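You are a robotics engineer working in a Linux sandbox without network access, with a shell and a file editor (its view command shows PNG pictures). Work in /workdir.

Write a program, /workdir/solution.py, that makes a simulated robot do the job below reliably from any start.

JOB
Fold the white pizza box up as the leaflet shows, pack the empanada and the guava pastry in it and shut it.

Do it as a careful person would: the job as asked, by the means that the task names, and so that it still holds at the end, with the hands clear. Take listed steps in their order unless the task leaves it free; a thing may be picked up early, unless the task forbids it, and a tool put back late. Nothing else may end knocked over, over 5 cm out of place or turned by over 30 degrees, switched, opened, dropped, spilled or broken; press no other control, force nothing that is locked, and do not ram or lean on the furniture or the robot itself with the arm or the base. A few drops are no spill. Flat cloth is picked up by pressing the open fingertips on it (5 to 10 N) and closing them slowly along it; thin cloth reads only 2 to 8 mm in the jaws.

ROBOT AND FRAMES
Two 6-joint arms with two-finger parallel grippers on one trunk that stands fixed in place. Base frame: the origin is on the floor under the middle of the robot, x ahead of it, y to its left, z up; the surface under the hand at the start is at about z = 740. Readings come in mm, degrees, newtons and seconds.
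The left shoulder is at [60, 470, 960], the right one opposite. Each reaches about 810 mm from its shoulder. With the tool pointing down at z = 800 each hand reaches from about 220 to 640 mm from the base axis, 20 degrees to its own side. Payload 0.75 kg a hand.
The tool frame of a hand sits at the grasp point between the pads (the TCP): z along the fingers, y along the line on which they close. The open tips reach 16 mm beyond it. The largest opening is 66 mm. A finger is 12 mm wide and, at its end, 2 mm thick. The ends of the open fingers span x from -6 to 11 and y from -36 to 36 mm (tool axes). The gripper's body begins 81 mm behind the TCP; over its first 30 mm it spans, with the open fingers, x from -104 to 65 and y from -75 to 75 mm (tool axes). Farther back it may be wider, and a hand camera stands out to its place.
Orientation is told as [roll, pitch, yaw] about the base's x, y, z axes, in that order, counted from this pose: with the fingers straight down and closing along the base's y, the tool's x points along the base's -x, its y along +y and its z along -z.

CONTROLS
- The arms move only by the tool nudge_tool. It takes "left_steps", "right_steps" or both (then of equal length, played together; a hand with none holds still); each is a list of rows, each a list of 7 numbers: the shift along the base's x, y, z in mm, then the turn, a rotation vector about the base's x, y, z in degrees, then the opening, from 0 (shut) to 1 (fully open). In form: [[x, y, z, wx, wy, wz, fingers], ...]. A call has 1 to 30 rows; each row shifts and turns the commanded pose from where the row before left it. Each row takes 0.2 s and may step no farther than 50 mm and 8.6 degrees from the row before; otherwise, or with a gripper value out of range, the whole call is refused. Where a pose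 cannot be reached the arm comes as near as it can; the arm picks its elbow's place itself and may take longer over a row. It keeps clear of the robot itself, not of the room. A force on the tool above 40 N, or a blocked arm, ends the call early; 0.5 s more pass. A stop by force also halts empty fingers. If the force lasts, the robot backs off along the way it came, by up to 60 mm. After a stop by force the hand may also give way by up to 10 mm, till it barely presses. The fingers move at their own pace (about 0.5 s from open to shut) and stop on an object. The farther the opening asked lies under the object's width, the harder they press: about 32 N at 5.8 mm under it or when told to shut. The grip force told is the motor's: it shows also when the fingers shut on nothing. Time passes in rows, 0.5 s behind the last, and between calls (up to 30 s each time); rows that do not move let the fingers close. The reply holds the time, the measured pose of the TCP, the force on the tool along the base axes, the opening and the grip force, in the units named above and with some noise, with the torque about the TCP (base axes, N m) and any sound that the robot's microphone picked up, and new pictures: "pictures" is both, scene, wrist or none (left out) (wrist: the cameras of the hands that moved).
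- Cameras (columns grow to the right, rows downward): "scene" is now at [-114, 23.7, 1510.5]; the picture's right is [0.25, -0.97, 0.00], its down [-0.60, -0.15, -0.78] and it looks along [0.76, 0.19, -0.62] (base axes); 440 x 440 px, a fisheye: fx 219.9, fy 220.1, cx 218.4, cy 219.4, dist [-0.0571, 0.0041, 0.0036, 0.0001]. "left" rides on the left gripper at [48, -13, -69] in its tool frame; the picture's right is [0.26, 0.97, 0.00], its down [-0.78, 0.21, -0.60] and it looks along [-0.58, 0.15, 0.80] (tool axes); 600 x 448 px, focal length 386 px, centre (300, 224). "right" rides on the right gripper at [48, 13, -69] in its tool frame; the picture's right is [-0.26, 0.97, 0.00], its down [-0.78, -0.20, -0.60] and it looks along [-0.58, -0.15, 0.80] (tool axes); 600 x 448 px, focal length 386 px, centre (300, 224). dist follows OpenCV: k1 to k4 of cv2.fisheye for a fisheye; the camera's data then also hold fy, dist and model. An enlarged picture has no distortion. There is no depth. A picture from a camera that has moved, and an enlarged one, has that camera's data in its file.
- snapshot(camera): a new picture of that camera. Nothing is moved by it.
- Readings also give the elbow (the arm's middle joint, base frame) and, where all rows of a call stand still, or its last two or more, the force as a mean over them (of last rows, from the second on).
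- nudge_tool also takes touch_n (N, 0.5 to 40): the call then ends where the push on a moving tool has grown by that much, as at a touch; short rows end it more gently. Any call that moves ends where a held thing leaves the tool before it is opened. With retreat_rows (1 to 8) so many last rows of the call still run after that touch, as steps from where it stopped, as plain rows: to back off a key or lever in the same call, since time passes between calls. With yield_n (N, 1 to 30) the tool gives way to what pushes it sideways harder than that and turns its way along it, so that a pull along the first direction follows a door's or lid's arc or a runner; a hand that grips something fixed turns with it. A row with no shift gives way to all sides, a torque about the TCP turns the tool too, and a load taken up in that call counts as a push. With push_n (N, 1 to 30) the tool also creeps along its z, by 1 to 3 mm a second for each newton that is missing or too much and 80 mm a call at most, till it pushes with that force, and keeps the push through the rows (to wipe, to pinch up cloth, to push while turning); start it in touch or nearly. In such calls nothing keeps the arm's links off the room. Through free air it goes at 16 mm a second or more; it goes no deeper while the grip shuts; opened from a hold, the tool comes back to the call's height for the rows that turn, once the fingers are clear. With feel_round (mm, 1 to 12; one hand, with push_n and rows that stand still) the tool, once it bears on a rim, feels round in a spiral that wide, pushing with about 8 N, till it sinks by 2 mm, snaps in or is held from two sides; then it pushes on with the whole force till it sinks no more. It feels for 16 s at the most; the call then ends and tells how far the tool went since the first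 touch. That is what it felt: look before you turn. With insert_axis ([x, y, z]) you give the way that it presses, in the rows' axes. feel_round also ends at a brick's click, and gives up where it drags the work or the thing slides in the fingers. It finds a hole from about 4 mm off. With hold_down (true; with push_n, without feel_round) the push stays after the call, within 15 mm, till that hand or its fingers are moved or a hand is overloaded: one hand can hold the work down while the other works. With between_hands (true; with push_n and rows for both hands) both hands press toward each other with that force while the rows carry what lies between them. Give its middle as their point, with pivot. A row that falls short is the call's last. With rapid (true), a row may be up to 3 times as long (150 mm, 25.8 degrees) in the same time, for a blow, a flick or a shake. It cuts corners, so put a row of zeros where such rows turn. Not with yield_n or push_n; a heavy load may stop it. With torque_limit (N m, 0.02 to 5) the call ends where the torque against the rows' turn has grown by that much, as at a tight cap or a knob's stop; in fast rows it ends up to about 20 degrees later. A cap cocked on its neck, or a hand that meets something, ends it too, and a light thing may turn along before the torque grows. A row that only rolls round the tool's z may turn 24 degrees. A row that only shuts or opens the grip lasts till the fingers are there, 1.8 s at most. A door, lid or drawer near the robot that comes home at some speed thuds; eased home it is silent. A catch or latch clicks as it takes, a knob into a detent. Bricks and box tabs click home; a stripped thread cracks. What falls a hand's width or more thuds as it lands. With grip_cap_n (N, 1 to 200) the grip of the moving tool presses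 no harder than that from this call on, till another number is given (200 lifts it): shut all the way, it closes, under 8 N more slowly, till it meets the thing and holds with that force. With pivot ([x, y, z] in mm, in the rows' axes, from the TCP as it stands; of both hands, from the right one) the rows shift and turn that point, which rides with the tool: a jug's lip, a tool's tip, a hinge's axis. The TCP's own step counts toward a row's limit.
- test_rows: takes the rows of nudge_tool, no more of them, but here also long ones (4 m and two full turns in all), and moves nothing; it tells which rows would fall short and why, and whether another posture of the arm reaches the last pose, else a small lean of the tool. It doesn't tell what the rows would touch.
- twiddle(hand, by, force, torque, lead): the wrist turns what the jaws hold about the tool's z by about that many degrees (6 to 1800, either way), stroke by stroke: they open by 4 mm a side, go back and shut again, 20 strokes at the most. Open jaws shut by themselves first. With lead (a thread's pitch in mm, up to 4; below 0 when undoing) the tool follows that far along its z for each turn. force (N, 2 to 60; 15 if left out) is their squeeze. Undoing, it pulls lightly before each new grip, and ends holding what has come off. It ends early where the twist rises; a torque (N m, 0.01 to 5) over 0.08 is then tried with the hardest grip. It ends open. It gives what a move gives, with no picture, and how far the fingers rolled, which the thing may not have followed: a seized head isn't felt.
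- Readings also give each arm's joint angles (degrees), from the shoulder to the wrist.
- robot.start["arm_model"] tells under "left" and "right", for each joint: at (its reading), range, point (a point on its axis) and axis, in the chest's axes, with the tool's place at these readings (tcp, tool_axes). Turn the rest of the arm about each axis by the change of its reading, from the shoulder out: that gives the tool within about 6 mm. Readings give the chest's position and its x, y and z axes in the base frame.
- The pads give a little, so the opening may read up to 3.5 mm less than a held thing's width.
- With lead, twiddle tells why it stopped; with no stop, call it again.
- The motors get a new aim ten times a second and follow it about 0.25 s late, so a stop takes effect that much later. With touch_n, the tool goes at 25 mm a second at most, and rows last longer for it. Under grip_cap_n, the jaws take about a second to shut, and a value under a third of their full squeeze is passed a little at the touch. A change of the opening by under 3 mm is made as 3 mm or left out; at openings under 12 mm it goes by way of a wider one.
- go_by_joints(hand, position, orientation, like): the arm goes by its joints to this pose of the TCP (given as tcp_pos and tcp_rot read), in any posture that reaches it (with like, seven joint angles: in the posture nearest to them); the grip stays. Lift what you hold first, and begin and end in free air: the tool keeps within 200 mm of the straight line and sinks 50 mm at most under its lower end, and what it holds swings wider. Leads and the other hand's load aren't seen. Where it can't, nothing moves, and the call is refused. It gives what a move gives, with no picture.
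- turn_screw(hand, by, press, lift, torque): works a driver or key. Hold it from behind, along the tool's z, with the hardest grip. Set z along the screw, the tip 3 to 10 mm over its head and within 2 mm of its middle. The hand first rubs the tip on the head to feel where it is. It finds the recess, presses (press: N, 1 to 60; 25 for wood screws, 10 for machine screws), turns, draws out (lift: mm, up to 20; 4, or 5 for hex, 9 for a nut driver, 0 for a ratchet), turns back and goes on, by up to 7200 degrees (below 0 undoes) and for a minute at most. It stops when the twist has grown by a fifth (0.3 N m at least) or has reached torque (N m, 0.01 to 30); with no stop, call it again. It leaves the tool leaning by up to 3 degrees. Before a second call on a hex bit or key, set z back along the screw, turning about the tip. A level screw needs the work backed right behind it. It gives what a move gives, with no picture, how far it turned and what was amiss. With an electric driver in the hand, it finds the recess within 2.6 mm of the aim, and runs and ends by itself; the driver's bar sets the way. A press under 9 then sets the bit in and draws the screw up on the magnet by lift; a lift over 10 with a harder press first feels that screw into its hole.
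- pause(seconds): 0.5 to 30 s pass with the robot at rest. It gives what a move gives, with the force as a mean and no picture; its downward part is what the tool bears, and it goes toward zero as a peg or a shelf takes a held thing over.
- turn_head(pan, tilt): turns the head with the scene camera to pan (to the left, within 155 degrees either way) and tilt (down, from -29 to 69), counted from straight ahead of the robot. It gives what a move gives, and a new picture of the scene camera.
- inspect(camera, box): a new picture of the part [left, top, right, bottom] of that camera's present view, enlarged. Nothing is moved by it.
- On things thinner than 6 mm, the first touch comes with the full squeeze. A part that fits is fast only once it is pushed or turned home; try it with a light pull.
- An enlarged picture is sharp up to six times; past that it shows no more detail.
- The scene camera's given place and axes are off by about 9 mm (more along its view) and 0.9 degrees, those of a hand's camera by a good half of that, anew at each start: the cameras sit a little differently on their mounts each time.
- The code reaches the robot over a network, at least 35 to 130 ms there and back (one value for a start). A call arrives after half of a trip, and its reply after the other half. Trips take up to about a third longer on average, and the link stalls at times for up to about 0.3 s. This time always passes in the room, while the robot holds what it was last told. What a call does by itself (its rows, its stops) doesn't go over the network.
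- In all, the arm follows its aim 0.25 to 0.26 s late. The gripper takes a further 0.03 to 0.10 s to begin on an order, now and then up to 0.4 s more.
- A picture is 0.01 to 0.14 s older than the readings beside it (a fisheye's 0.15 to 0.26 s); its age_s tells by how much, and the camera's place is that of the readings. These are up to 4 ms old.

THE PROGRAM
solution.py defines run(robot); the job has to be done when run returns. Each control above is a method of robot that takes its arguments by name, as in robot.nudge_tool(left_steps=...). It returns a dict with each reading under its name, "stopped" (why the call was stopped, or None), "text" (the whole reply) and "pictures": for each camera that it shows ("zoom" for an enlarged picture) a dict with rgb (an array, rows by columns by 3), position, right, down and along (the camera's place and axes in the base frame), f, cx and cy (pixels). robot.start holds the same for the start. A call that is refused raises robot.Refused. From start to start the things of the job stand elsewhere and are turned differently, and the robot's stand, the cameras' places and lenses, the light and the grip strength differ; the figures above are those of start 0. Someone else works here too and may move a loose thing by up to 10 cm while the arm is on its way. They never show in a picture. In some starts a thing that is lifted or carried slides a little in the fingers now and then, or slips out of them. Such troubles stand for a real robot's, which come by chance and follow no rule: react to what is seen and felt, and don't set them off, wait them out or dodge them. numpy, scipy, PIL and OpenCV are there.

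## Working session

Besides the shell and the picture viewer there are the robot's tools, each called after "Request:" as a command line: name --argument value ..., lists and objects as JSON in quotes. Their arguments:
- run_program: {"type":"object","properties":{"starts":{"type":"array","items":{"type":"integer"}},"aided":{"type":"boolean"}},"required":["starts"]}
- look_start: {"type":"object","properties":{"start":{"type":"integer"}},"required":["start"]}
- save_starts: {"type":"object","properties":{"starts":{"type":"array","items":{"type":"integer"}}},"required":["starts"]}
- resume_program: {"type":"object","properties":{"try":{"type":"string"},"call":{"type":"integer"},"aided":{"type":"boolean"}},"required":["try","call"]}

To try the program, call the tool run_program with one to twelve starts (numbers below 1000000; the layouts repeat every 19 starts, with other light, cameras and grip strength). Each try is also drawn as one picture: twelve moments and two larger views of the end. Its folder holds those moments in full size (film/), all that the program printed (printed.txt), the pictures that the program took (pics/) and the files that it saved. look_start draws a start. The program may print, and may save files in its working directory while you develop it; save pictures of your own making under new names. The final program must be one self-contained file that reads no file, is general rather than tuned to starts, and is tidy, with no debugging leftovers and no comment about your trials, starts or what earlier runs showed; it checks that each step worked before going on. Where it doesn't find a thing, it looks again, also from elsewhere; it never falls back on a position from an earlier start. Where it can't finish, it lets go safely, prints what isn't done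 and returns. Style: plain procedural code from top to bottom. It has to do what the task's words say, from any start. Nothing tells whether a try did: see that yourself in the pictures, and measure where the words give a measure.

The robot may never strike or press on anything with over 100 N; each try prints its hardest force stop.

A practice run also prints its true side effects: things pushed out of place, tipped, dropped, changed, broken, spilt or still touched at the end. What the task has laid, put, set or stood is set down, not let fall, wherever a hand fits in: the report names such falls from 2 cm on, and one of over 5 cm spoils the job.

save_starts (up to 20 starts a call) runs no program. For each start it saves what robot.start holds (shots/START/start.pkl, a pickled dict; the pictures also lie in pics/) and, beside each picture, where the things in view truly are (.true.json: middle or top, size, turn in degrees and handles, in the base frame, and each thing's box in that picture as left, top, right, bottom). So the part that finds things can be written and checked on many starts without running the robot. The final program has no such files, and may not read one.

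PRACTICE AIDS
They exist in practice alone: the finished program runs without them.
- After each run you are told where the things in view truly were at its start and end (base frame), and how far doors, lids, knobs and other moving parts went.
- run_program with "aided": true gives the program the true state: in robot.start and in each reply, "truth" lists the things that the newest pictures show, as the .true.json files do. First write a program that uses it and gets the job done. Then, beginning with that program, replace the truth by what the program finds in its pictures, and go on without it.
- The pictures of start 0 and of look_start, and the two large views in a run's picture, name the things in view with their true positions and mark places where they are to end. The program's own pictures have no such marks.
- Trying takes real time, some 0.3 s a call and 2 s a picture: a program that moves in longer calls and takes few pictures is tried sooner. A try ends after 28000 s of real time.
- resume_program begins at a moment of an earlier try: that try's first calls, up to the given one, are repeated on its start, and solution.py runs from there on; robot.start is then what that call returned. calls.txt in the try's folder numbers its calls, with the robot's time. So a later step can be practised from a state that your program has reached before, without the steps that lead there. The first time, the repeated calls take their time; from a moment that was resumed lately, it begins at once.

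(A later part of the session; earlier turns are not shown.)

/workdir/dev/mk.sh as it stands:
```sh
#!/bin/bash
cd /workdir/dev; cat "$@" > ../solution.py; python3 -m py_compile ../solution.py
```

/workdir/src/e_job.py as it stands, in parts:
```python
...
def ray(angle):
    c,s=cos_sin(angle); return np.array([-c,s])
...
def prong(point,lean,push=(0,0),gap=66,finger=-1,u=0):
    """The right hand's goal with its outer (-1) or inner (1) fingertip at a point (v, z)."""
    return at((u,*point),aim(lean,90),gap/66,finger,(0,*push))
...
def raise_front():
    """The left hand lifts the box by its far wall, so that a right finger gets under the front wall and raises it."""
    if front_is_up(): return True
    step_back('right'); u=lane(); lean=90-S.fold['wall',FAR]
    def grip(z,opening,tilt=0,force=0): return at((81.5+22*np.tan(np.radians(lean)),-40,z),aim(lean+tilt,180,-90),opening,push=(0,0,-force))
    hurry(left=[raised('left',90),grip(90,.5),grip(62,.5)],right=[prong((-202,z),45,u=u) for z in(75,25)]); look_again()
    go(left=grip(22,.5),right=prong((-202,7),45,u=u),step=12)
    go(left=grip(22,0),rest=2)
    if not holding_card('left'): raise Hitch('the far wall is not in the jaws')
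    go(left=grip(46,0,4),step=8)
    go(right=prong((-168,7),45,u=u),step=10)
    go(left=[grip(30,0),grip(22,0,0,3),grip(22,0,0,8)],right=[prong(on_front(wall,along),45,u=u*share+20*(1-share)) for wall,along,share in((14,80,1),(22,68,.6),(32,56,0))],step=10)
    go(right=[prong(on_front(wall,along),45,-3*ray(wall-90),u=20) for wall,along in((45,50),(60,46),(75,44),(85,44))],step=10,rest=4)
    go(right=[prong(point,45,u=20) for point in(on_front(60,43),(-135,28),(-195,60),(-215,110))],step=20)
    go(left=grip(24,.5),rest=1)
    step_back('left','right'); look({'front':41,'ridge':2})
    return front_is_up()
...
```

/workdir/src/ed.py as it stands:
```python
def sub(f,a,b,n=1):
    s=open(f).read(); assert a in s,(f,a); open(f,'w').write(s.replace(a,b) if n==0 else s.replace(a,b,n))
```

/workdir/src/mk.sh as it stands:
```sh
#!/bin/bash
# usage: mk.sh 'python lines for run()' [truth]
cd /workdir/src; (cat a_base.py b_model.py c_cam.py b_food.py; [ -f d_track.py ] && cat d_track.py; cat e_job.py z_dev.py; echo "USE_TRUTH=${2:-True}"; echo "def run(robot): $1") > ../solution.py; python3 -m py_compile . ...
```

```bash
cd /workdir/src; cat b_model.py b_food.py z_dev.py dry.py
```

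```text
'## The blank and how it folds'
def mirrored(half): return half+[(-u,v) for u,v in half[::-1]]
OUTLINE=mirrored([(61,334.5),(72.5,296),(77.5,295.5),(77.5,288),(116.5,273),(116.5,183),(110,170),(101,156.5),(91,146),(85,141.5),(77.5,140),(77.5,134),(81,134),(81,84),(84.5,84),(84.5,138),(117,138),(127.3,118),(127.3,83.5),(129,83.5),(129,-83),(127.3,-83),(127,-123),(116.5,-142),(84.5,-142),(84.5,-83),(82,-83),(82,-134.5),(78.5,-134.5),(75.5,-186),(61.5,-186),(60,-189),(29,-189),(27.5,-186)])
SLOTS=[[(26.5,-77),(26.5,-81.5),(63,-81.5),(63,-77)],[(-63,-77),(-63,-81.5),(-26.5,-81.5),(-26.5,-77)]]
'# For each panel: what it hangs on, a point of that crease, the way from the crease to its edge, and its corners.'
PANELS={'floor':(None,None,None,mirrored([(81.5,86.3),(81.5,-86.3)])),
 'front':('floor',(0,-86.3),(0,-1),mirrored([(82,-86.3),(82,-134.5)])),
 'ridge':('front',(0,-134.5),(0,-1),mirrored([(78.5,-134.5),(78.5,-141)])),
 'inner':('ridge',(0,-141),(0,-1),mirrored([(78.5,-141),(75.5,-186)])),
 'back':('floor',(0,86.3),(0,1),mirrored([(81,86.3),(81,134)])),
 'lid':('back',(0,134),(0,1),mirrored([(77.5,134),(77.5,296)])),
 'flap':('lid',(0,296),(0,1),mirrored([(72.5,296),(61,334.5)]))}
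NEAR,FAR=-1,1
for side in(NEAR,FAR):
    for part,parent,crease,out,corners in(('wall','floor',(81.5,0),(1,0),[(81.5,83.5),(129,83.5),(129,-83.5),(81.5,-83.5)]),
      ('back ear',('wall',side),(0,83.5),(0,1),[(84.5,83.5),(84.5,138),(117,138),(127.3,118),(127.3,83.5)]),
      ('front ear',('wall',side),(0,-83.5),(0,-1),[(84.5,-83.5),(84.5,-142),(116.5,-142),(127,-123),(127.3,-83.5)]),
      ('wing','lid',(77.5,0),(1,0),[(77.5,140),(85,141.5),(91,146),(101,156.5),(110,170),(116.5,183),(116.5,273),(77.5,288)])):
        PANELS[part,side]=(parent,*(np.multiply(points,[side,1]) for points in(crease,out,corners)))
def panel_pose(name,state):
    """The turn and the shift that take a panel from the flat blank to where it is in a state, or in many states.

    A state has the floor's x, y and yaw and the angle of each fold; the ridge's two creases bend alike.
    """
    parent,crease,out,_=PANELS[name]
    if parent is None:
        return turn(np.multiply.outer(state['yaw'],[0,0,1])),np.stack(np.broadcast_arrays(state['x'],state['y'],TABLE),-1)[...,None]
    A,shift=panel_pose(parent,state); pivot=np.c_[[*crease,CARD/2]]
    R=turn(np.multiply.outer(state['ridge' if name=='inner' else name],[out[1],-out[0],0]))
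    return A@R,A@(pivot-R@pivot)+shift
def lid_height():
    """How high the flap's edge is over the table."""
    return np.sin(np.radians(np.cumsum([S.fold[name] for name in('back','lid','flap')])))@[47.7,162,38.5]
def hangs_on(name,folds): return name is not None and (name in folds or hangs_on(PANELS[name][0],folds))
'## Finding the food'
def food_points(name):
    """Points whose hull is the piece: x is its length, and the empanada's round side faces y."""
    if name=='pastry':
        return np.array([(i*x,j*y,z) for i in(-1,1) for j in(-1,1) for x,y,z in((45,23,2),(42,26,2),(42,20,20.5),(39,23,20.5))])
    c,s=cos_sin(np.arange(0,181,10))
    return np.vstack([np.c_[r*c,y+(r if r<55 else 56)*s,0*c+z] for r,y,z in((55,-28,1),(55,-28,5),(42,-25,13),(26,-21,19.5))])
FOOD={name:food_points(name) for name in('pastry','empanada')}
AROUND=np.array(cos_sin(np.arange(0,360,7.5)))
def on_level(camera,pixel,height):
    """The point at a height over the table that a pixel shows."""
    ray=camera['along']+((pixel[0]-camera['cx'])*camera['right']+(pixel[1]-camera['cy'])*camera['down'])/camera['f']
    return camera['position']+ray*(TABLE+height-camera['position'][2])/ray[2]
def warmth(camera):
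    """How much more orange than most of the picture each pixel is."""
    red,green,blue=np.log(cv2.GaussianBlur(camera['rgb'].astype(np.float32),(0,0),1)+12).transpose(2,0,1)
    warm=2*red-green-blue; lit=red>np.percentile(red,90)-1.3
    return np.where(lit,warm-np.median(warm[lit]),0)
def orange_patches(camera):
    """The pixels of each orange patch that is big enough for a piece of food."""
    warm=warmth(camera); seen=[]
    for level in(.8,.6,.45,.3):
        count,labels=cv2.connectedComponents(cv2.morphologyEx((warm>level).astype(np.uint8),cv2.MORPH_OPEN,np.ones((5,5))))
        for label in range(1,count):
            pixels=np.argwhere(labels==label)[:,::-1]; middle=on_level(camera,pixels.mean(0),15)
            area=len(pixels)*((middle-camera['position'])@camera['along']/camera['f'])**2
            if 1800<area<9000: seen.append((pixels,middle))
    return seen
def fit_food(camera,name,pixels,middle,floor):
    """The place (x, y, yaw) at which the piece's outline covers the patch best, and the mean misfit in mm."""
    extent=(cv2.convexHull(pixels.astype(np.int32))[:,0]@AROUND).max(0)+.5
    scale=(middle-camera['position'])@camera['along']/camera['f']
    def misfits(place): return ((project(camera,placed(place,FOOD[name]+[0,0,floor]))@AROUND).max(0)-extent)*scale
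    first=min(([*middle[:2],yaw] for yaw in range(0,360,15)),key=lambda place:misfits(place).std())
    fit=least_squares(misfits,first,loss='soft_l1',max_nfev=20)
    return fit.x,abs(fit.fun).mean()
def find_food(camera,floor=4):
    """The pieces that a picture shows, each with its place."""
    best={}
    for pixels,middle in orange_patches(camera):
        if not(190<middle[0]<720 and abs(middle[1])<480): continue
        fits={name:fit_food(camera,name,pixels,middle,floor) for name in FOOD}
        name=min(fits,key=lambda k:fits[k][1])
        if fits[name][1]<best.get(name,(0,3.))[1]: best[name]=fits[name]
    return best
import pickle,sys,glob,time,traceback,os
np.set_printoptions(precision=1,suppress=True,linewidth=220,legacy='1.25')
DRY=None; SNAP=None
def note(*a):
    with open('log.txt','a') as f: f.write(' '.join('%.2f'%x if isinstance(x,(float,np.floating)) else str(x) for x in a).replace('array','')+'\n')
print=lambda *a:note('PRINT',*a)
SHORT={('wall',-1):('LS','left side'),('wall',1):('RS','right side'),('back ear',-1):('LBE','left back ear'),('back ear',1):('RBE','right back ear'),('front ear',-1):('LFE','left front ear'),('front ear',1):('RFE','right front ear'),'back':('BW','back wall'),'front':('FW','front wall'),'ridge':('WT','wall top'),'inner':('IW','inner wall'),'lid':('LID','lid'),'flap':('FLAP','lid flap'),('wing',-1):('LW','left lid wing'),('wing',1):('RW','right lid wing')}
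def things(r): return {x['name']:x for x in r.get('truth') or []}
def angles(r):
    T=things(r); b=T.get('white pizza box'); new={k:T['white pizza box '+n]['now'] for k,(_,n) in SHORT.items() if 'white pizza box '+n in T}
    out=[f"{SHORT[k][0]}={v:.0f}" for k,v in new.items() if abs(v-S.shown.get(k,0))>1.5]
    S.shown.update({k:v for k,v in new.items() if abs(v-S.shown.get(k,0))>1.5}); S.true.update(new)
    for k,n in(('box','white pizza box'),('emp','empanada'),('pas','guava pastry')):
        if n in T:
            v=(*map(int,T[n]['centre']),int(T[n]['yaw']),T[n]['tilt']); S.true[k]=v
            if abs(np.subtract(v,S.shown.get(k,(0,)*5))).max()>1: out.append(f'{k}={v}'.replace(' ','')); S.shown[k]=v
    if out: note('     >',*out)
def true_folds(t): return {k:(t['ridge']+t.get('inner',0))/2 if k=='ridge' else v for k,v in t.items() if k in PANELS and k!='inner'}
def true_place(T):
    P,Q=([[0,0]],[T['white pizza box']['centre'][:2]]) if 'white pizza box' in T else ([],[])
    for n,p in(('left side',(-81.5,0)),('right side',(81.5,0)),('front wall',(0,-86.3)),('back wall',(0,86.3))):
        if 'white pizza box '+n in T: P.append(p); Q.append(T['white pizza box '+n]['pivot'][:2])
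    if len(P)<2: return None
    P,Q=np.array(P,float)@[1,1j],np.array(Q,float)@[1,1j]
    a=np.angle(((Q-Q.mean())*np.conj(P-P.mean())).sum()); c=Q.mean()-P.mean()*np.exp(1j*a)
    return np.array([c.real,c.imag,np.degrees(a)])
def save():
    pickle.dump({k:(v if k!='arm' else {h:dict(vars(a),goal=tuple(a.goal)) for h,a in v.items()}) for k,v in vars(S).items() if k not in('robot','reply','raw')},open(f'st_{S.n}.pkl','wb'))
def restore(robot):
    S.robot=robot; S.reply=robot.start; q={h:inverse(h,*read_pose(robot.start,h)) for h in SIDE}; best=[]
    for f in glob.glob('/workdir/runs/0[7-9]*/st_*.pkl')+glob.glob('/workdir/runs/[1-9]*/st_*.pkl'):
        d=pickle.load(open(f,'rb')); best.append((round(sum(abs(d['arm'][h]['q']-q[h]).max() for h in SIDE),1),-os.path.getmtime(f),f))
    miss,_,f=min(best); note('resume',f,miss); assert miss<1
    S.calibrated=True; S.rolled=pickle.load(open(f,'rb'))['fold']['front']>80
    for k,v in pickle.load(open(f,'rb')).items():
        setattr(S,k,{h:SimpleNamespace(**dict(a,goal=Goal(*a['goal']))) for h,a in v.items()} if k=='arm' else v)
_call,_go,_calibrate,_head_picture,_hand_picture=call,go,calibrate,head_picture,hand_picture
def call(name,**kw):
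    S.n+=1; r=S.raw=_call(name,**kw)
    extra=[l for l in r.get('text','').split('\n') if l and not l.startswith(('stops so','left_','right_','t:','chest','head','left joints','right joints'))]
    if extra and name in('nudge_tool','go_by_joints','pause'): note('   text:',*[e[:230] for e in extra])
    if name!='nudge_tool': angles(r)
    return r
def caller():
    f=sys._getframe(2)
    while f.f_code.co_name in('hurry','go','step_back','head_picture'): f=f.f_back
    return f'{f.f_code.co_name[:12]}:{f.f_lineno-f.f_code.co_firstlineno}'
def go(left=None,right=None,**kw):
    tag=caller(); S.tag=tag
    try: return _go(left,right,**kw)
    finally:
        for h,w in(('left',left),('right',right)):
            if w and hasattr(S,'box') and not DRY:
                g=S.arm[h].goal; t=tip(h); f=lambda x,k=0:','.join('%.*f'%(k,y) for y in x)
                if t[2]<260: note(S.n,tag,h[0],f(t),'e',f(t-S.axes.T@(g.p+g.R@g.point-on_box(0,0,0))),'F',f(S.axes.T@np.array(S.reply[h+'_wrist_force'])),'w%.0f/%.0f'%(S.reply[h+'_grip_width'],S.reply[h+'_finger_force']))
        if not DRY: angles(S.raw)
        if SNAP and tag.startswith(SNAP[0]):
            S.n+=1; p=_head_picture(around(S.box,*SNAP[1:])+[0,0,30]); S.n-=1; cv2.imwrite(f'snap_{S.n:03d}.png',p['rgb'][...,::-1])
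def keep(kind,picture,**more):
    if not DRY: pickle.dump(dict({k:v for k,v in picture.items() if k not in('white','dark','rgb')},png=cv2.imencode('.png',picture['rgb'])[1],head=S.head,things=things(S.raw),bias=S.bias,box=getattr(S,'box',None),fold=dict(S.fold),true=dict(S.true),**more),open(f'{kind}_{S.n:03d}.pkl','wb'))
def head_picture(points):
    p=_head_picture(points); S.last=None; keep('zoom',p,tag=caller(),expected=getattr(S,'expected',None)); return p
def hand_picture(hand,reply):
    p=_hand_picture(hand,reply); keep(hand,p,offset=S.arm[hand].offset,mount=S.arm[hand].mount); return p
def calibrate():
    ok=_calibrate(); t=true_place(things(S.raw))
    if t is not None: S.bias=S.box-t; note('bias',S.bias)
    return ok
_look=globals().get('look')
def look(expected={}):
    S.expected=dict(expected)
    if DRY: S.fold.update(expected); return
    if not S.calibrated: find_blank(); return
    if _look and not USE_TRUTH: _look(expected)
    else:
        S.fold.update(expected)
        head_picture(around(S.box,(-150,190),(-215,370)))
        t=true_place(things(S.raw))
        if t is not None: set_box(t+S.bias)
        S.fold.update(true_folds(S.true))
    t=true_place(things(S.raw))
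    if expected or t is None: note('   seen',S.box,folds())
    if t is not None and S.bias is not None and not USE_TRUTH: note('   look',caller(),'err',S.box-S.bias-t,*[f'{SHORT[k][0]}={S.fold[k]:.0f}({v:.0f})' for k,v in true_folds(S.true).items() if abs(S.fold[k]-v)>5 and 'white pizza box '+SHORT[k][1] in things(S.raw)])
def folds(): return ' '.join(f'{SHORT[k][0]}={v:.0f}' for k,v in S.fold.items() if k in SHORT and abs(v)>4)
def dev_run(robot,first=0,last=99,tries=2,snap=None):
    global SNAP; SNAP=snap
    try:
        if robot.start['t']>1 or DRY and first: restore(robot); first=S.stage if first is None else first
        else: first=first or 0; S.n=0; S.true={}; S.shown={}; S.bias=None; begin(robot)
        for S.stage,(what,step,*arguments) in list(enumerate(STEPS))[first:last+1]:
            save(); note('==',S.stage,what,'call',S.n,'t',S.reply.get('t'),'cpu',time.process_time(),time.strftime('%T'))
            for S.attempt in range(tries):
                try:
                    if S.attempt: note('RETRY',what)
                    if S.attempt and step is not get_ready: look(S.fold); slide(S.place,3)
                    if step(*arguments): break
                except Hitch as hitch: note('HITCH',what,S.tag,hitch); let_go()
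            else: note('FAILED',what); return
        S.stage+=1; save(); note('== END call',S.n,'t',S.reply.get('t'),time.strftime('%T'))
    except Exception as e:
        note('CRASH',repr(e),[(f.name,f.lineno) for f in traceback.extract_tb(e.__traceback__)])
        if DRY: raise
"""usage: dry.py first last [v] [start]; dry run of the steps with a fake robot: reach, joints, clearances"""
import sys,numpy as np,importlib.util,os,json,cv2
from scipy.spatial import cKDTree
os.chdir('/tmp')
spec=importlib.util.spec_from_file_location('sol','/workdir/solution.py'); M=importlib.util.module_from_spec(spec); spec.loader.exec_module(M)
S=M.S; STAND=float(os.environ.get('STAND',515)); V='v' in sys.argv
def box(x,y,z,s=9):
    g=[np.linspace(a,b,max(2,int((b-a)/s)+1)) for a,b in(x,y,z)]
    P=np.stack(np.meshgrid(*g),-1).reshape(-1,3)
    return P[((P==P.min(0))|(P==P.max(0))).any(1)]
BODY={h:np.vstack([box((-32,30),(-60,60),(-106,-81)),box((-24,24),(-75,75),(-104,-81)),box((-104,-58),(-21,21),(-125,-88)),box((-60,-30),(-12,12),(-135,-110)),box((36,65),(13*s-12,13*s+12),(-100,-62)),box((-30,30),(-30,30),(-215,-111),14)]) for h,s in M.SIDE.items()}
def fingers(g,z0=16):
    Z=np.arange(z0,-81,-6.); F=[]
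    x0,x1,t=(np.interp(-Z,[-16,-5,6,20,40,60,80],v) for v in([-1.5,-5,-9,-14,-20,-25,-28],[8.3,10,13,15,18,20,20],[2,6.5,11,17,26,35,42]))
    return np.array([(x,k*(33*g+y),z) for k in(-1,1) for i,z in enumerate(Z) for x in np.linspace(x0[i],x1[i],4) for y in(0,t[i])])
def cloud(h,p,R,g):
    q=M.inverse(h,p,R); P=M.chain(h,q)[0]; ring=np.vstack([np.eye(3),-np.eye(3)])*28
    return np.vstack([np.vstack([BODY[h],fingers(g)])@R.T+p,(np.linspace(P[2],P[3],12)[:,None]+ring).reshape(-1,3)]),q
FLAT={}
for k,(_,_,_,poly) in M.PANELS.items():
    p=np.array(poly,np.float32); Q=np.stack(np.meshgrid(*[np.linspace(a,b,int((b-a)/4)+2) for a,b in zip(p.min(0),p.max(0))]),-1).reshape(-1,2)
    Q=Q[[cv2.pointPolygonTest(p,(float(x),float(y)),False)>=0 for x,y in Q]]; FLAT[k]=np.c_[Q,np.full(len(Q),1.45)]
def card():
    C={k:FLAT[k]@A.T+t.T-[0,0,740] for k in FLAT for A,t in[M.panel_pose(k,{**S.fold,'x':0,'y':0,'yaw':0})]}; C={k:v[v[:,2]>8] for k,v in C.items()}
    return np.vstack(list(C.values())+[[[0,0,-999]]]),sum([[k]*len(v) for k,v in C.items()],[])+['floor']
T=[0]
def check(way):
    n=len(next(iter(way.values()))); rep={h:dict(reach=0,near=999,plate=999,stand=999,low=999,q=[M.inverse(h,*S.arm[h].goal[:2])],card=(999,'')) for h in way}; gap=999
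    CP,names=card(); tree=cKDTree(CP)
    for i in range(n):
        C={}
        for h,a in S.arm.items():
            p,R,g=(way[h][i] if h in way else a.goal)[:3]; C[h],q=cloud(h,p,R,g)
            if h in way:
                r=rep[h]; P=C[h]; d=M.reach(h,p,R); r['reach']=max(r['reach'],d); r['near']=min(r['near'],d); r['q'].append(q)
                r['plate']=min(r['plate'],np.hypot(np.maximum(P[:,0]-184,0),np.maximum(P[:,2]-833,0)).min())
                k=(P[:,2]<1005)&(P[:,1]>-110); r['stand']=min(r['stand'],(STAND+.48*(P[k,2]-740)-P[k,0]).min() if k.any() else 999)
                B=P[:len(BODY[h])]; r['low']=min(r['low'],B[:,2].min()-740)
                d,j=tree.query((np.vstack([BODY[h],fingers(g,-35)])@R.T+p-M.on_box(0,0,0))@S.axes,distance_upper_bound=30)
                if d.min()<r['card'][0]: r['card']=(d.min(),M.SHORT.get(names[j[d.argmin()]],'-')[0])
        gap=min(gap,cKDTree(C['left']).query(C['right'],distance_upper_bound=99)[0].min())
    out=f'{T[0]:5.1f} {S.tag:15s} n{n:<3d} gap{min(gap,99):3.0f}{"!" if gap<12 else " "}'
    for h,r in rep.items():
        if 'QMAX' in os.environ: q=np.array(r['q']); print('MAX',S.tag,h[0],r['reach'],-r['near'],q[:,1].max(),abs(q[:,3]).max(),q[:,4].max(),abs(q[:,5]).max(),-r['stand'],-r['plate'])
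        q=np.array(r['q']); bad=abs(np.diff(q,axis=0)).max()>28 or abs(q[:,5]).max()>170 or abs(q[:,3]).max()>170 or q[:,4].max()>125 or q[:,4].min()<10
        out+=f" | {h[0]} r{r['near']:.0f}{'!' if r['near']<125 else ''}-{r['reach']:.0f}{'!' if r['reach']>592 else ''} pl{r['plate']:.0f}{'!' if r['plate']<6 else ''} st{r['stand']:.0f}{'!' if r['stand']<6 else ''} lo{r['low']:.0f} {r['card'][1]}{r['card'][0]:.0f}{'!' if r['card'][0]<5 else ''} q{np.round(q[-1]).astype(int)}{f'! dq{abs(np.diff(q,axis=0)).max():.0f} q5min{q[:,4].min():.0f}' if bad else ''}".replace('  ',' ')
    if '!' in out or V: print(out)
M.DRY=True; M.save=lambda *a:None; M.note=lambda *a:print(*a[:3],'t=%.0f'%T[0]) if a[0] in('==','HITCH','FAILED') and (V or a[0]!='==') else None
_cp=M.clear_place
def clear_place(x):
    t=_cp(x)
    if t[1]>150: print('   place',t)
    return t
M.clear_place=clear_place
_steps=M.in_steps
def in_steps(*a): w=_steps(*a); check(w); return w
M.in_steps=in_steps
_rows=M.rows_for
def rows_for(h,goals):
    a=S.arm[h]; top=0; R=M.JOINT_RANGE.copy(); M.JOINT_RANGE[:]=[[-999],[999]]; out=[]
    for g in goals: out+=_rows(h,[g]); top=max(top,M.inverse(h,*a.command)[1])
    M.JOINT_RANGE[:]=R
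    if top>66 and M.in_steps is in_steps: print(f'      {S.tag} {h} q2 command {top:.1f}')
    return out
M.rows_for=rows_for
def call(name,**kw):
    S.n+=1
    if name=='nudge_tool': T[0]+=.6+.2*len(kw.get('left_steps') or kw['right_steps'])
    if name=='pause': T[0]+=kw['seconds']
    for h,a in S.arm.items(): a.q=M.inverse(h,*a.goal[:2])-a.offset
    S.reply=dict(stopped=None,text='click',right_grip_width=52,left_grip_width=2,left_wrist_force=[0,0,7],right_wrist_force=[0,0,7]); return S.reply
M.call=call
def setup(start):
    Tr={t['name']:t for c in('scene','right','left') for t in json.load(open(f'/workdir/shots/{start}/pics/000_{c}.true.json'))['things']}
    pl=lambda n:np.array([*Tr[n]['centre'][:2],Tr[n]['yaw']])
    food={'empanada':pl('empanada'),'pastry':pl('guava pastry')}
    M.survey_food=lambda *a:food; M.find_food=lambda c,floor=4:{k:(v,0) for k,v in food.items()} if floor==4 else {k:([*M.on_box(u,2,0)[:2],90],0) for k,u in(('empanada',33),('pastry',-35))}
    M.true_camera=M.hand_picture=M.head_picture=lambda *a:None; M.lies_at=M.is_shut=lambda *a:True
    M.find_blank=lambda:None if hasattr(S,'box') else M.set_box(pl('white pizza box'))
    def cal():
        M.step_back('left','right')
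        for lean,toward,roll,distance,v in((5,90,75,330,70),(12,150,35,270,60),(15,20,110,280,90)):
            M.hurry(**{hand:M.view_pose(hand,M.on_box(0,50-s*v,0),M.upright(lean,toward*s,roll*s),distance) for hand,s in M.SIDE.items()})
        M.step_back('left','right'); return True
    M.calibrate=cal
import pickle
first,last=int(sys.argv[1]),int(sys.argv[2]); starts=[int(x) for x in sys.argv[3:] if x.isdigit()] or [9]
for start in starts:
    vars(S).clear(); T[0]=0; setup(start); robot=type('R',(),{'start':pickle.load(open(f'/workdir/shots/{start}/start.pkl','rb'))})
    M.in_steps=_steps; V0=V; V=False
    if first: M.dev_run(robot,0,first-1)
    if 'BOX' in os.environ: M.WORK_PLACE=eval(os.environ['BOX']); M.set_box(M.WORK_PLACE)
    M.in_steps=in_steps; V=V0; M.restore=lambda *a:None
    M.dev_run(robot,first,last); print('start',start,'time %.0f'%T[0])
```

```bash
cd /workdir/src; cat c_cam.py d_track.py
```

```text
'## Cameras'
'# The top of the robot\'s stand, which hides the near part of the table from its head.'
CHASSIS=[(188,-600,833),(188,600,833),(-50,600,833),(-50,-600,833)]
def project(camera,points):
    """The pixels at which a camera sees points."""
    ray=np.asarray(points,float)-camera['position']; x,y,z=(ray@camera[axis] for axis in('right','down','along'))
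    if camera.get('model')=='fisheye':
        radius=np.hypot(x,y)+1e-9; angle=np.arctan2(radius,z)
        scale=angle*np.polyval([*camera['dist'][::-1],1],angle**2)/radius
        return np.stack([camera['cx']+camera['f']*scale*x,camera['cy']+camera['fy']*scale*y],-1)
    z=np.maximum(z,1.)
    return np.stack([camera['cx']+camera['f']*x/z,camera['cy']+camera['f']*y/z],-1)
def shifted(camera,shift,R):
    """The camera after a shift and a turn about its own place."""
    return dict(camera,position=camera['position']+shift,**{axis:R@camera[axis] for axis in('right','down','along')})
def corrected(camera,error): return shifted(camera,error[:3],turn(error[3:]))
def carried(camera,old,new):
    """The camera after the frame that it rides on went from one pose to another."""
    R=new[1]@old[1].T
    return shifted(camera,new[0]+R@(camera['position']-old[0])-camera['position'],R)
def prepared(camera):
    """Adds the picture's blue part, in which white card stands out, and a mask of the black robot."""
    blue=cv2.GaussianBlur(camera['rgb'][...,2].astype(np.float32),(0,0),.8); value=camera['rgb'].max(2)
    dark=cv2.morphologyEx((value<.36*np.percentile(value,92)).astype(np.uint8),cv2.MORPH_OPEN,np.ones((11,11)))
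    if 'hand' not in camera: cv2.fillConvexPoly(dark,project(true_camera(camera),CHASSIS).astype(np.int32),1)
    return dict(camera,white=blue*200/np.percentile(blue,92),dark=cv2.dilate(dark,np.ones((7,7))))
def turn_head(pan,tilt): S.scene=dict(call('turn_head',pan=pan,tilt=tilt)['pictures']['scene'],rgb=None)
def head_picture(points):
    """An enlarged picture of the head camera that takes in these points."""
    pixels=project(corrected(S.scene,S.head),points); middle=(pixels.min(0)+pixels.max(0))/2
    half=np.maximum(np.ptp(pixels,axis=0)/2,36)
    frame=np.clip(np.r_[middle-half,middle+half],0,439).astype(int).tolist()
    return prepared(call('inspect',camera='scene',box=frame)['pictures']['zoom'])
def hand_picture(hand,reply):
    """A hand camera's picture, with the camera given in the tool's frame, and the joint angles."""
    pose=read_pose(reply,hand)
    return prepared(dict(carried(reply['pictures'][hand],pose,(NONE,np.eye(3))),hand=hand,q=inverse(hand,*pose)))
def true_camera(picture,offset=None,mount=None):
    """Where the camera truly was; without an offset and a mount, by the calibration."""
    if 'hand' not in picture: return corrected(picture,S.head if mount is None else mount)
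    hand=picture['hand']
    if mount is None: offset,mount=S.arm[hand].offset,S.arm[hand].mount
    return carried(corrected(picture,mount),(NONE,np.eye(3)),forward(hand,picture['q']+offset))
def around(place,u,v):
    """The corners of a patch of the table round a place, from u[0] to u[1] and from v[0] to v[1]."""
    return placed(place,[(a,b,0) for a in u for b in v])
'## Finding the flat blank'
def rim(corners):
    """Points along the edges of a polygon, with the normals that point to the card."""
    points,normals=[],[]
    for a,b in zip(np.array(corners),np.roll(corners,-1,0)):
        length=np.linalg.norm(b-a)
        for s in np.arange(2.5,length-2,4) if length>8 else []:
            points.append([*(a+(b-a)*s/length),CARD]); normals.append([(b-a)[1]/length,(a-b)[0]/length,0])
    return np.array(points),np.array(normals)
RIM,RIM_NORMALS=map(np.vstack,zip(*map(rim,[OUTLINE]+SLOTS)))
SLITS=(abs(abs(RIM[:,0])-83)<3)&(abs(RIM[:,1])<139)|(abs(RIM[:,0])<65)&(abs(RIM[:,1]+79)<5)
def match_blank(camera,centre,span,yaws):
    """The place within `span` of the centre at which the blank's outline lies best on a picture."""
    cell=3.; count=int((span+350)/cell); margin=int(350/cell)
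    xs,ys=(c+np.arange(-count,count+1)*cell for c in centre[:2])
    grid=np.stack(np.broadcast_arrays(xs[:,None],ys,TABLE+CARD),-1); pixels=project(camera,grid).astype(np.float32)
    white,dark=(cv2.remap(camera[k],pixels,None,cv2.INTER_LINEAR) for k in('white','dark'))
    seen=(pixels>2).all(-1)&(pixels<np.array(camera['white'].shape[::-1])-3).all(-1)&((grid-camera['position'])@camera['along']>20)
    seen=cv2.erode((seen&(dark==0)).astype(np.uint8),np.ones((5,5)))
    slope=np.stack(np.gradient(cv2.GaussianBlur(white,(0,0),1.)),-1)*seen[...,None]; size=np.linalg.norm(slope,axis=-1,keepdims=True)
    slope=cv2.GaussianBlur((slope*size/(size**2+25)).astype(np.float32),(0,0),1.5)
    matches=[]
    for yaw in yaws:
        pattern=np.zeros((2*margin+1,2*margin+1,2),np.float32); cells=np.round((RIM[~SLITS]@rz(yaw).T)[:,:2]/cell).astype(int)+margin
        np.add.at(pattern,tuple(cells.T),(RIM_NORMALS[~SLITS]@rz(yaw).T)[:,:2])
        score=cv2.matchTemplate(slope,pattern,cv2.TM_CCORR); i,j=np.unravel_index(score.argmax(),score.shape)
        matches.append((score[i,j],xs[i+margin],ys[j+margin],yaw))
    return np.array(max(matches)[1:])
def find_edges(camera,points,normals,tangents,width,least=10):
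    """For points on edges that are brighter toward their normals: the nearest such edges in the picture."""
    pixels=project(camera,points); along=project(camera,points+tangents)-pixels
    across=np.c_[along[:,1],-along[:,0]]/(np.linalg.norm(along,axis=1)[:,None]+1e-9)
    across*=np.where(((project(camera,points+normals)-pixels)*across).sum(1)<0,-1,1)[:,None]
    steps=np.arange(-width-1,width+1.1,.5); lines=(pixels[:,None]+across[:,None]*steps[:,None]).transpose(2,0,1)[::-1]
    value=map_coordinates(camera['white'],lines,order=1,cval=np.nan)
    hidden=np.isnan(value)|(map_coordinates(camera['dark'],lines,order=0,cval=1)>0)
    rise=np.where(hidden[:,4:]|hidden[:,:-4],0,value[:,4:]-value[:,:-4]); steps=steps[2:-2]
    best=np.clip((rise*np.exp(-.5*(steps/width)**2)).argmax(1),1,len(steps)-2)
    before,peak,after=(rise[np.arange(len(rise)),best+k] for k in(-1,0,1))
    shift=steps[best]+np.clip(.25*(before-after)/np.minimum(before-2*peak+after,-1e-6),-.5,.5)
    seen=~hidden[:,len(steps)//2+2]&((points-camera['position'])@camera['along']>30)
    return pixels+across*shift[:,None],across,seen&(peak>least),seen
def misfit(camera,points,pixels,across): return ((project(camera,points)-pixels)*across).sum(1)
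def trace_blank(camera,wide):
    """Lays the outline on a picture; gives the edge points that agree with it, and their share of those in view."""
    points=placed(S.box,RIM); normals=RIM_NORMALS@S.axes.T; error=np.zeros(6)
    if wide:
        found=match_blank(camera,S.box,75,S.box[2]+np.arange(-12,12.1,2))
        camera=carried(camera,(placed(found,NONE),rz(found[2])),(on_box(0,0,0),S.axes))
    for width in(24,16,10,6,4,3):
        pixels,across,ok,seen=find_edges(corrected(camera,error),points,normals,np.cross(normals,[0,0,1]),width); ok&=~SLITS|(width<7)
        error=least_squares(lambda e:np.r_[misfit(corrected(camera,e),points[ok],pixels[ok],across[ok]),e[:3]/20,e[3:]/4],error,loss='cauchy',f_scale=max(.7,width/6),max_nfev=15).x
    ok&=abs(misfit(corrected(camera,error),points,pixels,across))<1.5
    return (RIM[ok],pixels[ok],across[ok]),ok.sum()/max(seen.sum(),150)
def find_blank():
    """Looks over the table for the flat blank, from several head positions if need be."""
    for pan,tilt in(HEAD,(-10,48),(35,48)):
        turn_head(pan,tilt)
        picture=head_picture(around((380,70,0),(-260,330),(-370,480)))
        set_box(match_blank(true_camera(picture),(380,90),260,np.arange(-75,76,3)))
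        picture['edges'],share=trace_blank(true_camera(picture),False)
        if share>.6: return picture
    raise Hitch('the blank is not to be seen')
'## Calibration: the arms and the cameras are set right by looking at the flat blank'
HEAD=(10,55)
def finger_edges():
    """Points on the outlines of the open fingertips, in the tool's frame, with their normals and tangents."""
    rows=[]
    for s in(-1,1):
        a,b=np.array([-1.53,33*s,16]),np.array([8.29,33*s,16])
        for start,along,normal in((a,b-a,[0,0,1]),(a,np.array([-10.5,2.8*s,-30]),[-1,0,0]),(b+[0,2*s,0],np.array([4.5,9.4*s,-22]),[.3,s,.5])):
            rows+=[(start+f*along,normal,along/np.linalg.norm(along)) for f in np.linspace(.15,.9,12)]
    return np.array(rows,float).transpose(1,0,2)
FINGERS=finger_edges()
def fit_mount(pictures):
    """How a hand's camera sits on its mount, from the open fingers, which stand still in all its pictures."""
    grey=cv2.GaussianBlur(np.mean([p['rgb'].mean(2) for p in pictures],0).astype(np.float32),(0,0),.8)
    camera=dict(pictures[0],white=np.sqrt(grey/np.percentile(grey,90))*200,dark=0*grey); points=FINGERS[0]; fits=[]
    for depth in(0,-8,8):
        mount=np.array([0,0,depth,0,0,0.])
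        for width in(60,45,30,18,10,5,3):
            pixels,across,ok,_=find_edges(corrected(camera,mount),*FINGERS,width,8)
            mount=least_squares(lambda m:np.r_[misfit(corrected(camera,m),points[ok],pixels[ok],across[ok]),m[:3]/8,m[3:]/.6*(1+width/4)],mount,loss='soft_l1',f_scale=max(.5,width/10)).x
        fits.append(((ok&(abs(misfit(corrected(camera,mount),points,pixels,across))<1)).mean(),mount))
        if fits[-1][0]>.9: break
    return max(fits,key=lambda fit:fit[0])
def adjust(pictures,mounts):
    """Finds the joint offsets, the camera errors and the blank's place that explain all traced outlines at once."""
    tips=FINGERS[0][[0,11,36,47]]; usual=np.array([40,22,95,5,62,-20.])
    def unpack(x): return x[:3],x[3:9],dict(zip(SIDE,x[9:].reshape(2,2,6)))
    def tips_seen(camera,mount): return (tips-camera['position']-mount[:3])@turn(mount[3:])
    def residuals(x):
        box,head,arms=unpack(x); out=[head[:3]/7,head[3:]/.7]
        for picture in pictures:
            camera=true_camera(picture,*arms[picture['hand']]) if 'hand' in picture else true_camera(picture,mount=head)
            points,pixels,across=picture['edges']; out.append(.3*misfit(camera,placed(box,points),pixels,across))
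        for hand,(offset,mount) in arms.items():
            camera,by_fingers=mounts[hand]
            out+=[offset/[2,1.5,2,4,3,4],mount[3:]/.35,jacobian(hand,usual)[:3]@np.radians(offset)/4,(tips_seen(camera,mount)-tips_seen(camera,by_fingers)).ravel()/.25]
        return np.concatenate(out)
    fit=least_squares(residuals,np.concatenate([S.box,S.head]+[np.r_[arm.offset,arm.mount] for arm in S.arm.values()]),max_nfev=12)
    box,S.head,arms=unpack(fit.x); set_box(box)
    for hand,arm in S.arm.items():
        read=inverse(hand,*arm.goal[:2])-arm.offset
        arm.offset,arm.mount=arms[hand]; arm.goal=free(*forward(hand,read+arm.offset))
    return np.sqrt(np.mean(fit.fun**2))/.3
def view_pose(hand,point,R,distance):
    """The goal from which a hand's camera looks at a point, drawn in to where the arm reaches."""
    s=SIDE[hand]; p=point-R@(np.array([-.58,-.15*s,.8])*distance+[48,13*s,-69])
    while reach(hand,p,R)>555: p=p+5*rz(bearing(*(shoulder(hand)-p)[:2]))[:,0]
    return free(p,R)
def calibrate():
    """Shows the blank to each hand's camera from three sides and fits the robot's errors to that."""
    hurry(**{hand:aside(hand) for hand in SIDE})
    traced=[find_blank()]; taken={hand:[] for hand in SIDE}; mounts={}
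    for lean,toward,roll,distance,v in((5,90,75,330,70),(12,150,35,270,60),(15,20,110,280,90)):
        reply=hurry(pictures='wrist',rest=1,**{hand:view_pose(hand,on_box(0,50-s*v,0),upright(lean,toward*s,roll*s),distance) for hand,s in SIDE.items()})
        for hand,arm in S.arm.items():
            picture=hand_picture(hand,reply); taken[hand].append(picture)
            agreed,arm.mount=fit_mount(taken[hand]); mounts[hand]=picture,arm.mount
            for wide in(False,True) if any(p.get('hand')==hand for p in traced) else (True,False):
                picture['edges'],share=trace_blank(true_camera(picture),wide)
                if share>.7:
                    traced.append(picture); break
            note(hand,agreed,share,len(picture['edges'][0]))
        error=adjust(traced,mounts)
    note('rms',error,S.box,S.head,*[(a.offset,a.mount) for a in S.arm.values()])
    before=S.box
    hurry(**{hand:aside(hand) for hand in SIDE}); find_blank()
    moved=np.linalg.norm(S.box-before); note('moved',moved)
    if moved<6: set_box(before)
    return moved<6 and error<1.3 and all(sum(p.get('hand')==hand for p in traced)>=2 for hand in SIDE)
'## Following the box through its folds'
PLACE=('x','y','yaw')
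'# The folds that are looked for together; the first five groups are locked once the front wall is rolled in.'
FOLD_GROUPS=[['front','ridge']]+[[(part,side)] for part in('wall','front ear','back ear') for side in(NEAR,FAR)]+[['back','lid'],[('wing',NEAR)],[('wing',FAR)],['flap']]
def panel_edges(name):
    """Points on a panel's edges, their directions, and their weights: a cut edge shows better than a crease."""
    corners=np.array(PANELS[name][3],float); rows=[]
    for a,b in zip(corners,np.roll(corners,-1,0)):
        length=np.linalg.norm(b-a)
        for point in np.linspace(a,b,2*round(length/8)+1)[1::2]:
            cut=cv2.pointPolygonTest(np.float32(OUTLINE),point,True)<2
            rows.append([*point,CARD/2,*(b-a)/length,0,1 if cut else CREASE])
    rows=np.transpose(rows)
    return rows[:3],rows[3:6],rows[6]
CREASE=.25; C0=.055; R0=.3; R1=.48; R2=.5; PRIOR=.7; ON=.35; ONK=3; POW=3; SN=1.; ST=3
EDGES={name:panel_edges(name) for name in PANELS}
def edge_maps(picture):
    """For twelve directions: how well each pixel speaks for an edge that runs that way, from blunt to sharp."""
    shade=np.log(picture['rgb'][...,2].astype(np.float32)+20); rows,columns=np.mgrid[-8:9,-8:9]; energy=[]
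    for c,s in np.transpose(cos_sin(np.arange(0,180,15))):
        across=(rows*c-columns*s)/SN; bell=np.exp(-across**2/2-((rows*s+columns*c)/ST)**2/2)
        filters=across*bell,(across**2-np.average(across**2,weights=bell))*bell
        energy.append(np.hypot(*(cv2.filter2D(shade,-1,f*2/abs(f).sum()) for f in filters)))
    energy=np.array(energy); peak=cv2.dilate(energy.max(0),np.ones((3,3)))
    sharp=energy**2/(energy**2+C0**2)*(energy/(peak+1e-6))**POW
    clear=np.pad(cv2.dilate(picture['dark'],np.ones((3,3)))[4:-4,4:-4]==0,4)
    def blunted(size): return np.array([cv2.GaussianBlur(cv2.dilate(layer,np.ones((size,size))),(0,0),size/3.5) for layer in sharp])
    return (blunted(7)-R2)*clear,(blunted(3)-R1)*clear,(sharp-R0)*clear
def joined(parts):
    """Joins the columns that belong to several panels, of which some come in many states."""
    states=np.broadcast_shapes(*(part.shape[:-2] for part in parts))
    return np.concatenate([np.broadcast_to(part,states+part.shape[-2:]) for part in parts],-1)
def edge_points(state,names):
    """The points on the edges of these panels and their directions, in the base frame, as columns."""
    poses={name:panel_pose(name,state) for name in names}
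    return joined([R@EDGES[name][0]+shift for name,(R,shift) in poses.items()]),joined([R@EDGES[name][1] for name,(R,_) in poses.items()])
def edge_weights(camera,state,names):
    """What each of those points counts: nothing if a panel hides it, and little if its own is seen edge-on."""
    points,_=edge_points(state,names); seen=points[...,2:,:]>TABLE-3; weights={}
    for name,(*_,corners) in PANELS.items():
        R,shift=panel_pose(name,state); back=np.swapaxes(R,-1,-2)
        start,eye=(back@(p-shift)-np.c_[[0,0,CARD/2]] for p in(points,camera['position'][:,None]))
        height,above=start[...,2:,:],eye[...,2:,:]; hit=start+(eye-start)*height/(height-above)
        normals=(np.roll(corners,-1,0)-corners)@[[0,1],[-1,0]]
        sides=normals@hit[...,:2,:]>(normals*corners).sum(1)[:,None]
        seen=seen&((height*np.sign(above)>-2)|(np.ptp(1*sides,axis=-2,keepdims=True)>0))
        weights[name]=EDGES[name][2]*np.minimum(1,ON+ONK*abs(above)/900)
    return (joined([weights[name] for name in names])*seen)[...,0,:]
def edge_pixels(camera,state,names):
    """Where a camera sees those points, and the way that their edges run there."""
    points,along=(np.swapaxes(x,-1,-2) for x in edge_points(state,names)); pixels=project(camera,points)
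    return pixels,project(camera,points+along)-pixels
def votes_at(maps,pixels,ways):
    """What the edge maps say at some pixels for edges that run these ways."""
    column,row=np.moveaxis(np.clip(np.round(pixels).astype(int),0,np.array(maps.shape[:0:-1])-1),-1,0)
    return maps[np.round(bearing(ways[...,0],ways[...,1])/15).astype(int)%12,row,column]
def support(camera,maps,state,trials,guess):
    """How well the edges that move with some trial values show at each, less a little for straying from a guess."""
    names=[name for name in PANELS if 'x' in trials or hangs_on(name,trials)]
    pixels,ways=edge_pixels(camera,state|trials,names); votes=votes_at(maps,pixels,ways)
    weights=edge_weights(camera,state if 'x' in trials else state|trials,names)*(votes!=0)*np.minimum(1,np.linalg.norm(ways,axis=-1)*1000/camera['f'])
    stray=sum(np.log1p(((values-guess[key])/(3 if key=='yaw' else 10))**2) for key,values in trials.items())
    return (votes*weights).sum(-1)-PRIOR*stray,weights.sum(-1)
def search(camera,maps,state,guess,choices):
    """Sets some values of a state to those of all their choices that fit best."""
    trials=dict(zip(choices,(grid.ravel() for grid in np.meshgrid(*choices.values()))))
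    best=support(camera,maps,state,trials,guess)[0].argmax()
    state.update({key:values[best] for key,values in trials.items()})
def polish(camera,maps,state,guess,spreads):
    """Moves all values of a state at once so that each edge comes to lie on the nearest one in the picture."""
    nudges=.1*np.eye(len(spreads)+1); steps=np.arange(-6,6.1,.5); stiffness=np.array(list(spreads.values()))**-2.
    for width in(3,3,2,2,1.5,1.5,1):
        pixels,ways=edge_pixels(camera,state|{key:state[key]+nudge for key,nudge in zip(spreads,nudges)},PANELS)
        across=ways[-1]@[[0,1],[-1,0]]/np.linalg.norm(ways[-1],axis=1)[:,None]
        slopes=((pixels[:-1]-pixels[-1])*across).sum(-1)/.1
        pulls=np.maximum(0,votes_at(maps,pixels[-1,:,None]+across[:,None]*steps[:,None],ways[-1,:,None]))*np.exp(-.5*(steps/width)**2)
        misses=pulls**3@steps/((pulls**3).sum(1)+1e-9); weighted=slopes*edge_weights(camera,state,PANELS)*pulls.max(1)
        change=np.linalg.solve(weighted@slopes.T+np.diag(stiffness),weighted@misses+stiffness*[guess[key]-state[key] for key in spreads])
        state.update({key:state[key]+step for key,step in zip(spreads,change)})
def track(picture,guess,open_folds):
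    """The state of the box in a picture, near a guess but for the open folds, and how well its edges show."""
    camera=true_camera(picture); coarse,blunt,sharp=edge_maps(picture); fits=[]
    groups=FOLD_GROUPS[5*S.rolled:]
    spreads={key:12 if key in open_folds else 3 for group in groups for key in group}|dict.fromkeys(PLACE,50)
    def near(state,step,count): return {key:state[key]+np.arange(-count,count+1)*step/(3.5 if key=='yaw' else 1) for key in PLACE}
    for moved in(False,True):
        state=dict(guess)
        if moved:
            search(camera,coarse,state,guess,near(state,6,6)); search(camera,blunt,state,guess,near(state,2,3))
        for group in groups:
            choices={key:np.r_[guess[key],0:105:3*len(group)] for key in group if key in open_folds}
            if choices: search(camera,blunt,state,guess,choices)
        polish(camera,sharp,state,guess,spreads)
        fits.append((*support(camera,sharp,state,{key:state[key] for key in spreads},guess),state))
    score,count,state=max(fits,key=lambda fit:fit[0])
    return state,score/max(count,80)
def box_picture(margin,*states):
    """A picture of the head camera that takes in the box in some states."""
    points=np.hstack([edge_points(state,PANELS)[0] for state in states]+[around(S.box,(-110,110),(-150,150)).T]).T
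    return head_picture(np.vstack([points+[x,y,0] for x in(-margin,margin) for y in(-margin,margin)]))
def look(expected={}):
    """Notes where the box is and how it is folded; a step may have left the expected folds at any angle."""
    if not S.calibrated: return find_blank()
    before=S.fold|dict(zip(PLACE,S.box)); guess=before|expected
    state,score=track(box_picture(25,before,guess),guess,expected)
    if score<GOOD:
        picture=box_picture(120,guess)
        starts=[guess|dict(zip(PLACE,S.box+(x,y,yaw))) for x in(-72,0,72) for y in(-72,0,72) for yaw in(-20,0,20)]
        guess,_=max((track(picture,start,S.fold) for start in starts),key=lambda fit:fit[1])
        state,score=max((state,score),track(box_picture(25,guess),guess,S.fold),key=lambda fit:fit[1])
    note('   score',score)
    if score<FAIR: raise Hitch('the box is not to be seen')
    set_box([state.pop(key) for key in PLACE]); S.fold=state
GOOD=.13; FAIR=.1
```

```bash
cd /workdir/src; ./mk.sh "dev_run(robot,None,19,3)" False; STAND=520 python3 dry.py 7 8 v 9 | cut -c1-220
```

```text
== 7 raise the front wall t=207
207.2 raise_front:3   n12  gap 99  | r r325-489 pl96 st132 lo95 999 q[ 20 -6 127  0 59 20]
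210.2 raise_front:5   n19  gap 61  | l r329-541 pl160 st84 lo140 999 q[ 44 45 67  4 73 -48] | r r329-402 pl95 st131 lo64 999 q[ 45 34 108 85 30 -30]
214.6 raise_front:6   n4   gap 58  | l r534-536 pl178 st65 lo100 RS29 q[ 44 49 68  4 68 -48] | r r402-403 pl94 st122 lo46 999 q[ 45 36 108 89 30 -34]
216.0 raise_front:7   n1   gap 58  | l r534-534 pl178 st65 lo100 RS24 q[ 44 49 68  4 68 -48]
217.2 raise_front:9   n3   gap 61  | l r538-546 pl183 st65 lo107 999 q[ 43 49 63  7 76 -50]
218.4 raise_front:10  n4   gap 51  | r r409-427 pl94 st115 lo46 999 q[ 48 39 102 85 28 -27]
219.8 raise_front:11  n6   gap 21  | l r534-540 pl178 st65 lo100 RS24 q[ 44 49 68  4 68 -48] | r r428-464 pl94 st106 lo52 999 q[49 41 91 70 29 -9]
221.6 raise_front:12  n7   gap  1! | r r469-497 pl116 st108 lo72 999 q[52 44 81 59 30 6]
224.4 raise_front:13  n10  gap  3! | r r412-484 pl115 st105 lo67 999 q[ 42 23 106 64 36 -7]
227.0 raise_front:14  n1   gap 55  | l r534-534 pl179 st66 lo102 999 q[ 44 49 68  4 68 -48]
228.0 raise_front:15  n12  gap 50  | l r329-539 pl142 st78 lo128 999 q[ 6 -9 126  1 69 -84] | r r325-412 pl149 st159 lo149 999 q[ 20 -6 127  0 59 20]
== 8 crease its ridge t=231
231.0 pin:4           n19  gap 99  | l r329-334 pl89 st122 lo56 RBE23 q[ 35 27 125 63 22 -23]
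235.4 crease_ridge:7  n10  gap 99  | r r325-406 pl105 st144 lo98 999 q[ 46 29 107 76 31 -19]
238.0 crease_ridge:7  n6   gap 99  | r r411-442 pl94 st117 lo50 IW20 q[ 50 40 98 81 27 -20]
239.8 crease_ridge:8  n1   gap 99  | r r442-442 pl94 st117 lo50 IW3! q[ 50 40 98 81 27 -20]
241.2 crease_ridge:11 n10  gap 59  | r r452-588 pl94 st120 lo59 IW1! q[61 65 40 -4 84 62]
249.2 crease_ridge:13 n6   gap 70  | r r512-568 pl94 st126 lo85 IW1! q[58 49 65 5 59 56]
251.0 crease_ridge:14 n1   gap 84  | r r540-540 pl96 st136 lo110 IW15 q[58 49 65 5 59 56]
252.0 crease_ridge:15 n8   gap 92  | r r441-524 pl94 st114 lo44 IW11 q[ 52 43 93 79 27 -17]
254.2 crease_ridge:16 n8   gap 69  | r r458-485 pl94 st119 lo53 IW1! q[54 42 85 63 28 3]
257.2 crease_ridge:17 n7   gap 86  | r r418-471 pl95 st125 lo67 IW2! q[ 47 29 104 71 31 -12]
259.2 crease_ridge:18 n11  gap 99  | r r325-418 pl113 st148 lo114 999 q[ 20 -6 127  0 59 20]
start 9 time 262
```

```bash
cd /workdir/src; cat > /tmp/x.py <<'E'
from ed import sub
sub('e_job.py',"np.tan(np.radians(lean)),-40,z)","np.tan(np.radians(lean)),-5,z)")
sub('e_job.py',"u=u*share+20*(1-share)","u=u*share")
sub('e_job.py',"-3*ray(wall-90),u=20)","-3*ray(wall-90))")
sub('e_job.py',"prong(point,45,u=20)","prong(point,45)")
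E
cat ed.py; PYTHONPATH=.:$PYTHONPATH python3 /tmp/x.py; ./mk.sh "dev_run(robot,None,19,3)" False; STAND=520 python3 dry.py 7 7 v 9 | cut -c1-220
```

```text
def sub(f,a,b,n=1):
    s=open(f).read(); assert a in s,(f,a); open(f,'w').write(s.replace(a,b) if n==0 else s.replace(a,b,n))
== 7 raise the front wall t=207
207.2 raise_front:3   n12  gap 99  | r r325-489 pl96 st132 lo95 999 q[ 20 -6 127  0 59 20]
210.2 raise_front:5   n19  gap 87  | l r329-517 pl160 st84 lo140 999 q[ 41 41 75  4 69 -51] | r r329-402 pl95 st131 lo64 999 q[ 45 34 108 85 30 -30]
214.6 raise_front:6   n4   gap 83  | l r511-512 pl178 st65 lo100 RS29 q[ 41 45 76  4 64 -51] | r r402-403 pl94 st122 lo46 999 q[ 45 36 108 89 30 -34]
216.0 raise_front:7   n1   gap 83  | l r511-511 pl178 st65 lo100 RS24 q[ 41 45 76  4 64 -51]
217.2 raise_front:9   n3   gap 86  | l r515-523 pl183 st65 lo107 999 q[ 40 44 72  7 71 -53]
218.4 raise_front:10  n4   gap 67  | r r409-427 pl94 st115 lo46 999 q[ 48 39 102 85 28 -27]
219.8 raise_front:11  n6   gap 48  | l r511-517 pl178 st65 lo100 RS24 q[ 41 45 76  4 64 -51] | r r428-451 pl94 st118 lo52 999 q[ 51 39 95 74 27 -12]
221.6 raise_front:12  n7   gap 15  | r r456-485 pl96 st128 lo72 999 q[54 42 85 62 28 4]
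224.4 raise_front:13  n10  gap 32  | r r397-471 pl95 st125 lo67 999 q[ 44 21 109 66 34 -8]
227.0 raise_front:14  n1   gap 90  | l r511-511 pl179 st66 lo102 999 q[ 41 44 76  4 64 -51]
228.0 raise_front:15  n11  gap 88  | l r329-515 pl142 st78 lo128 999 q[ 6 -9 126  1 69 -84] | r r325-397 pl135 st179 lo149 999 q[ 20 -6 127  0 59 20]
start 9 time 231
```

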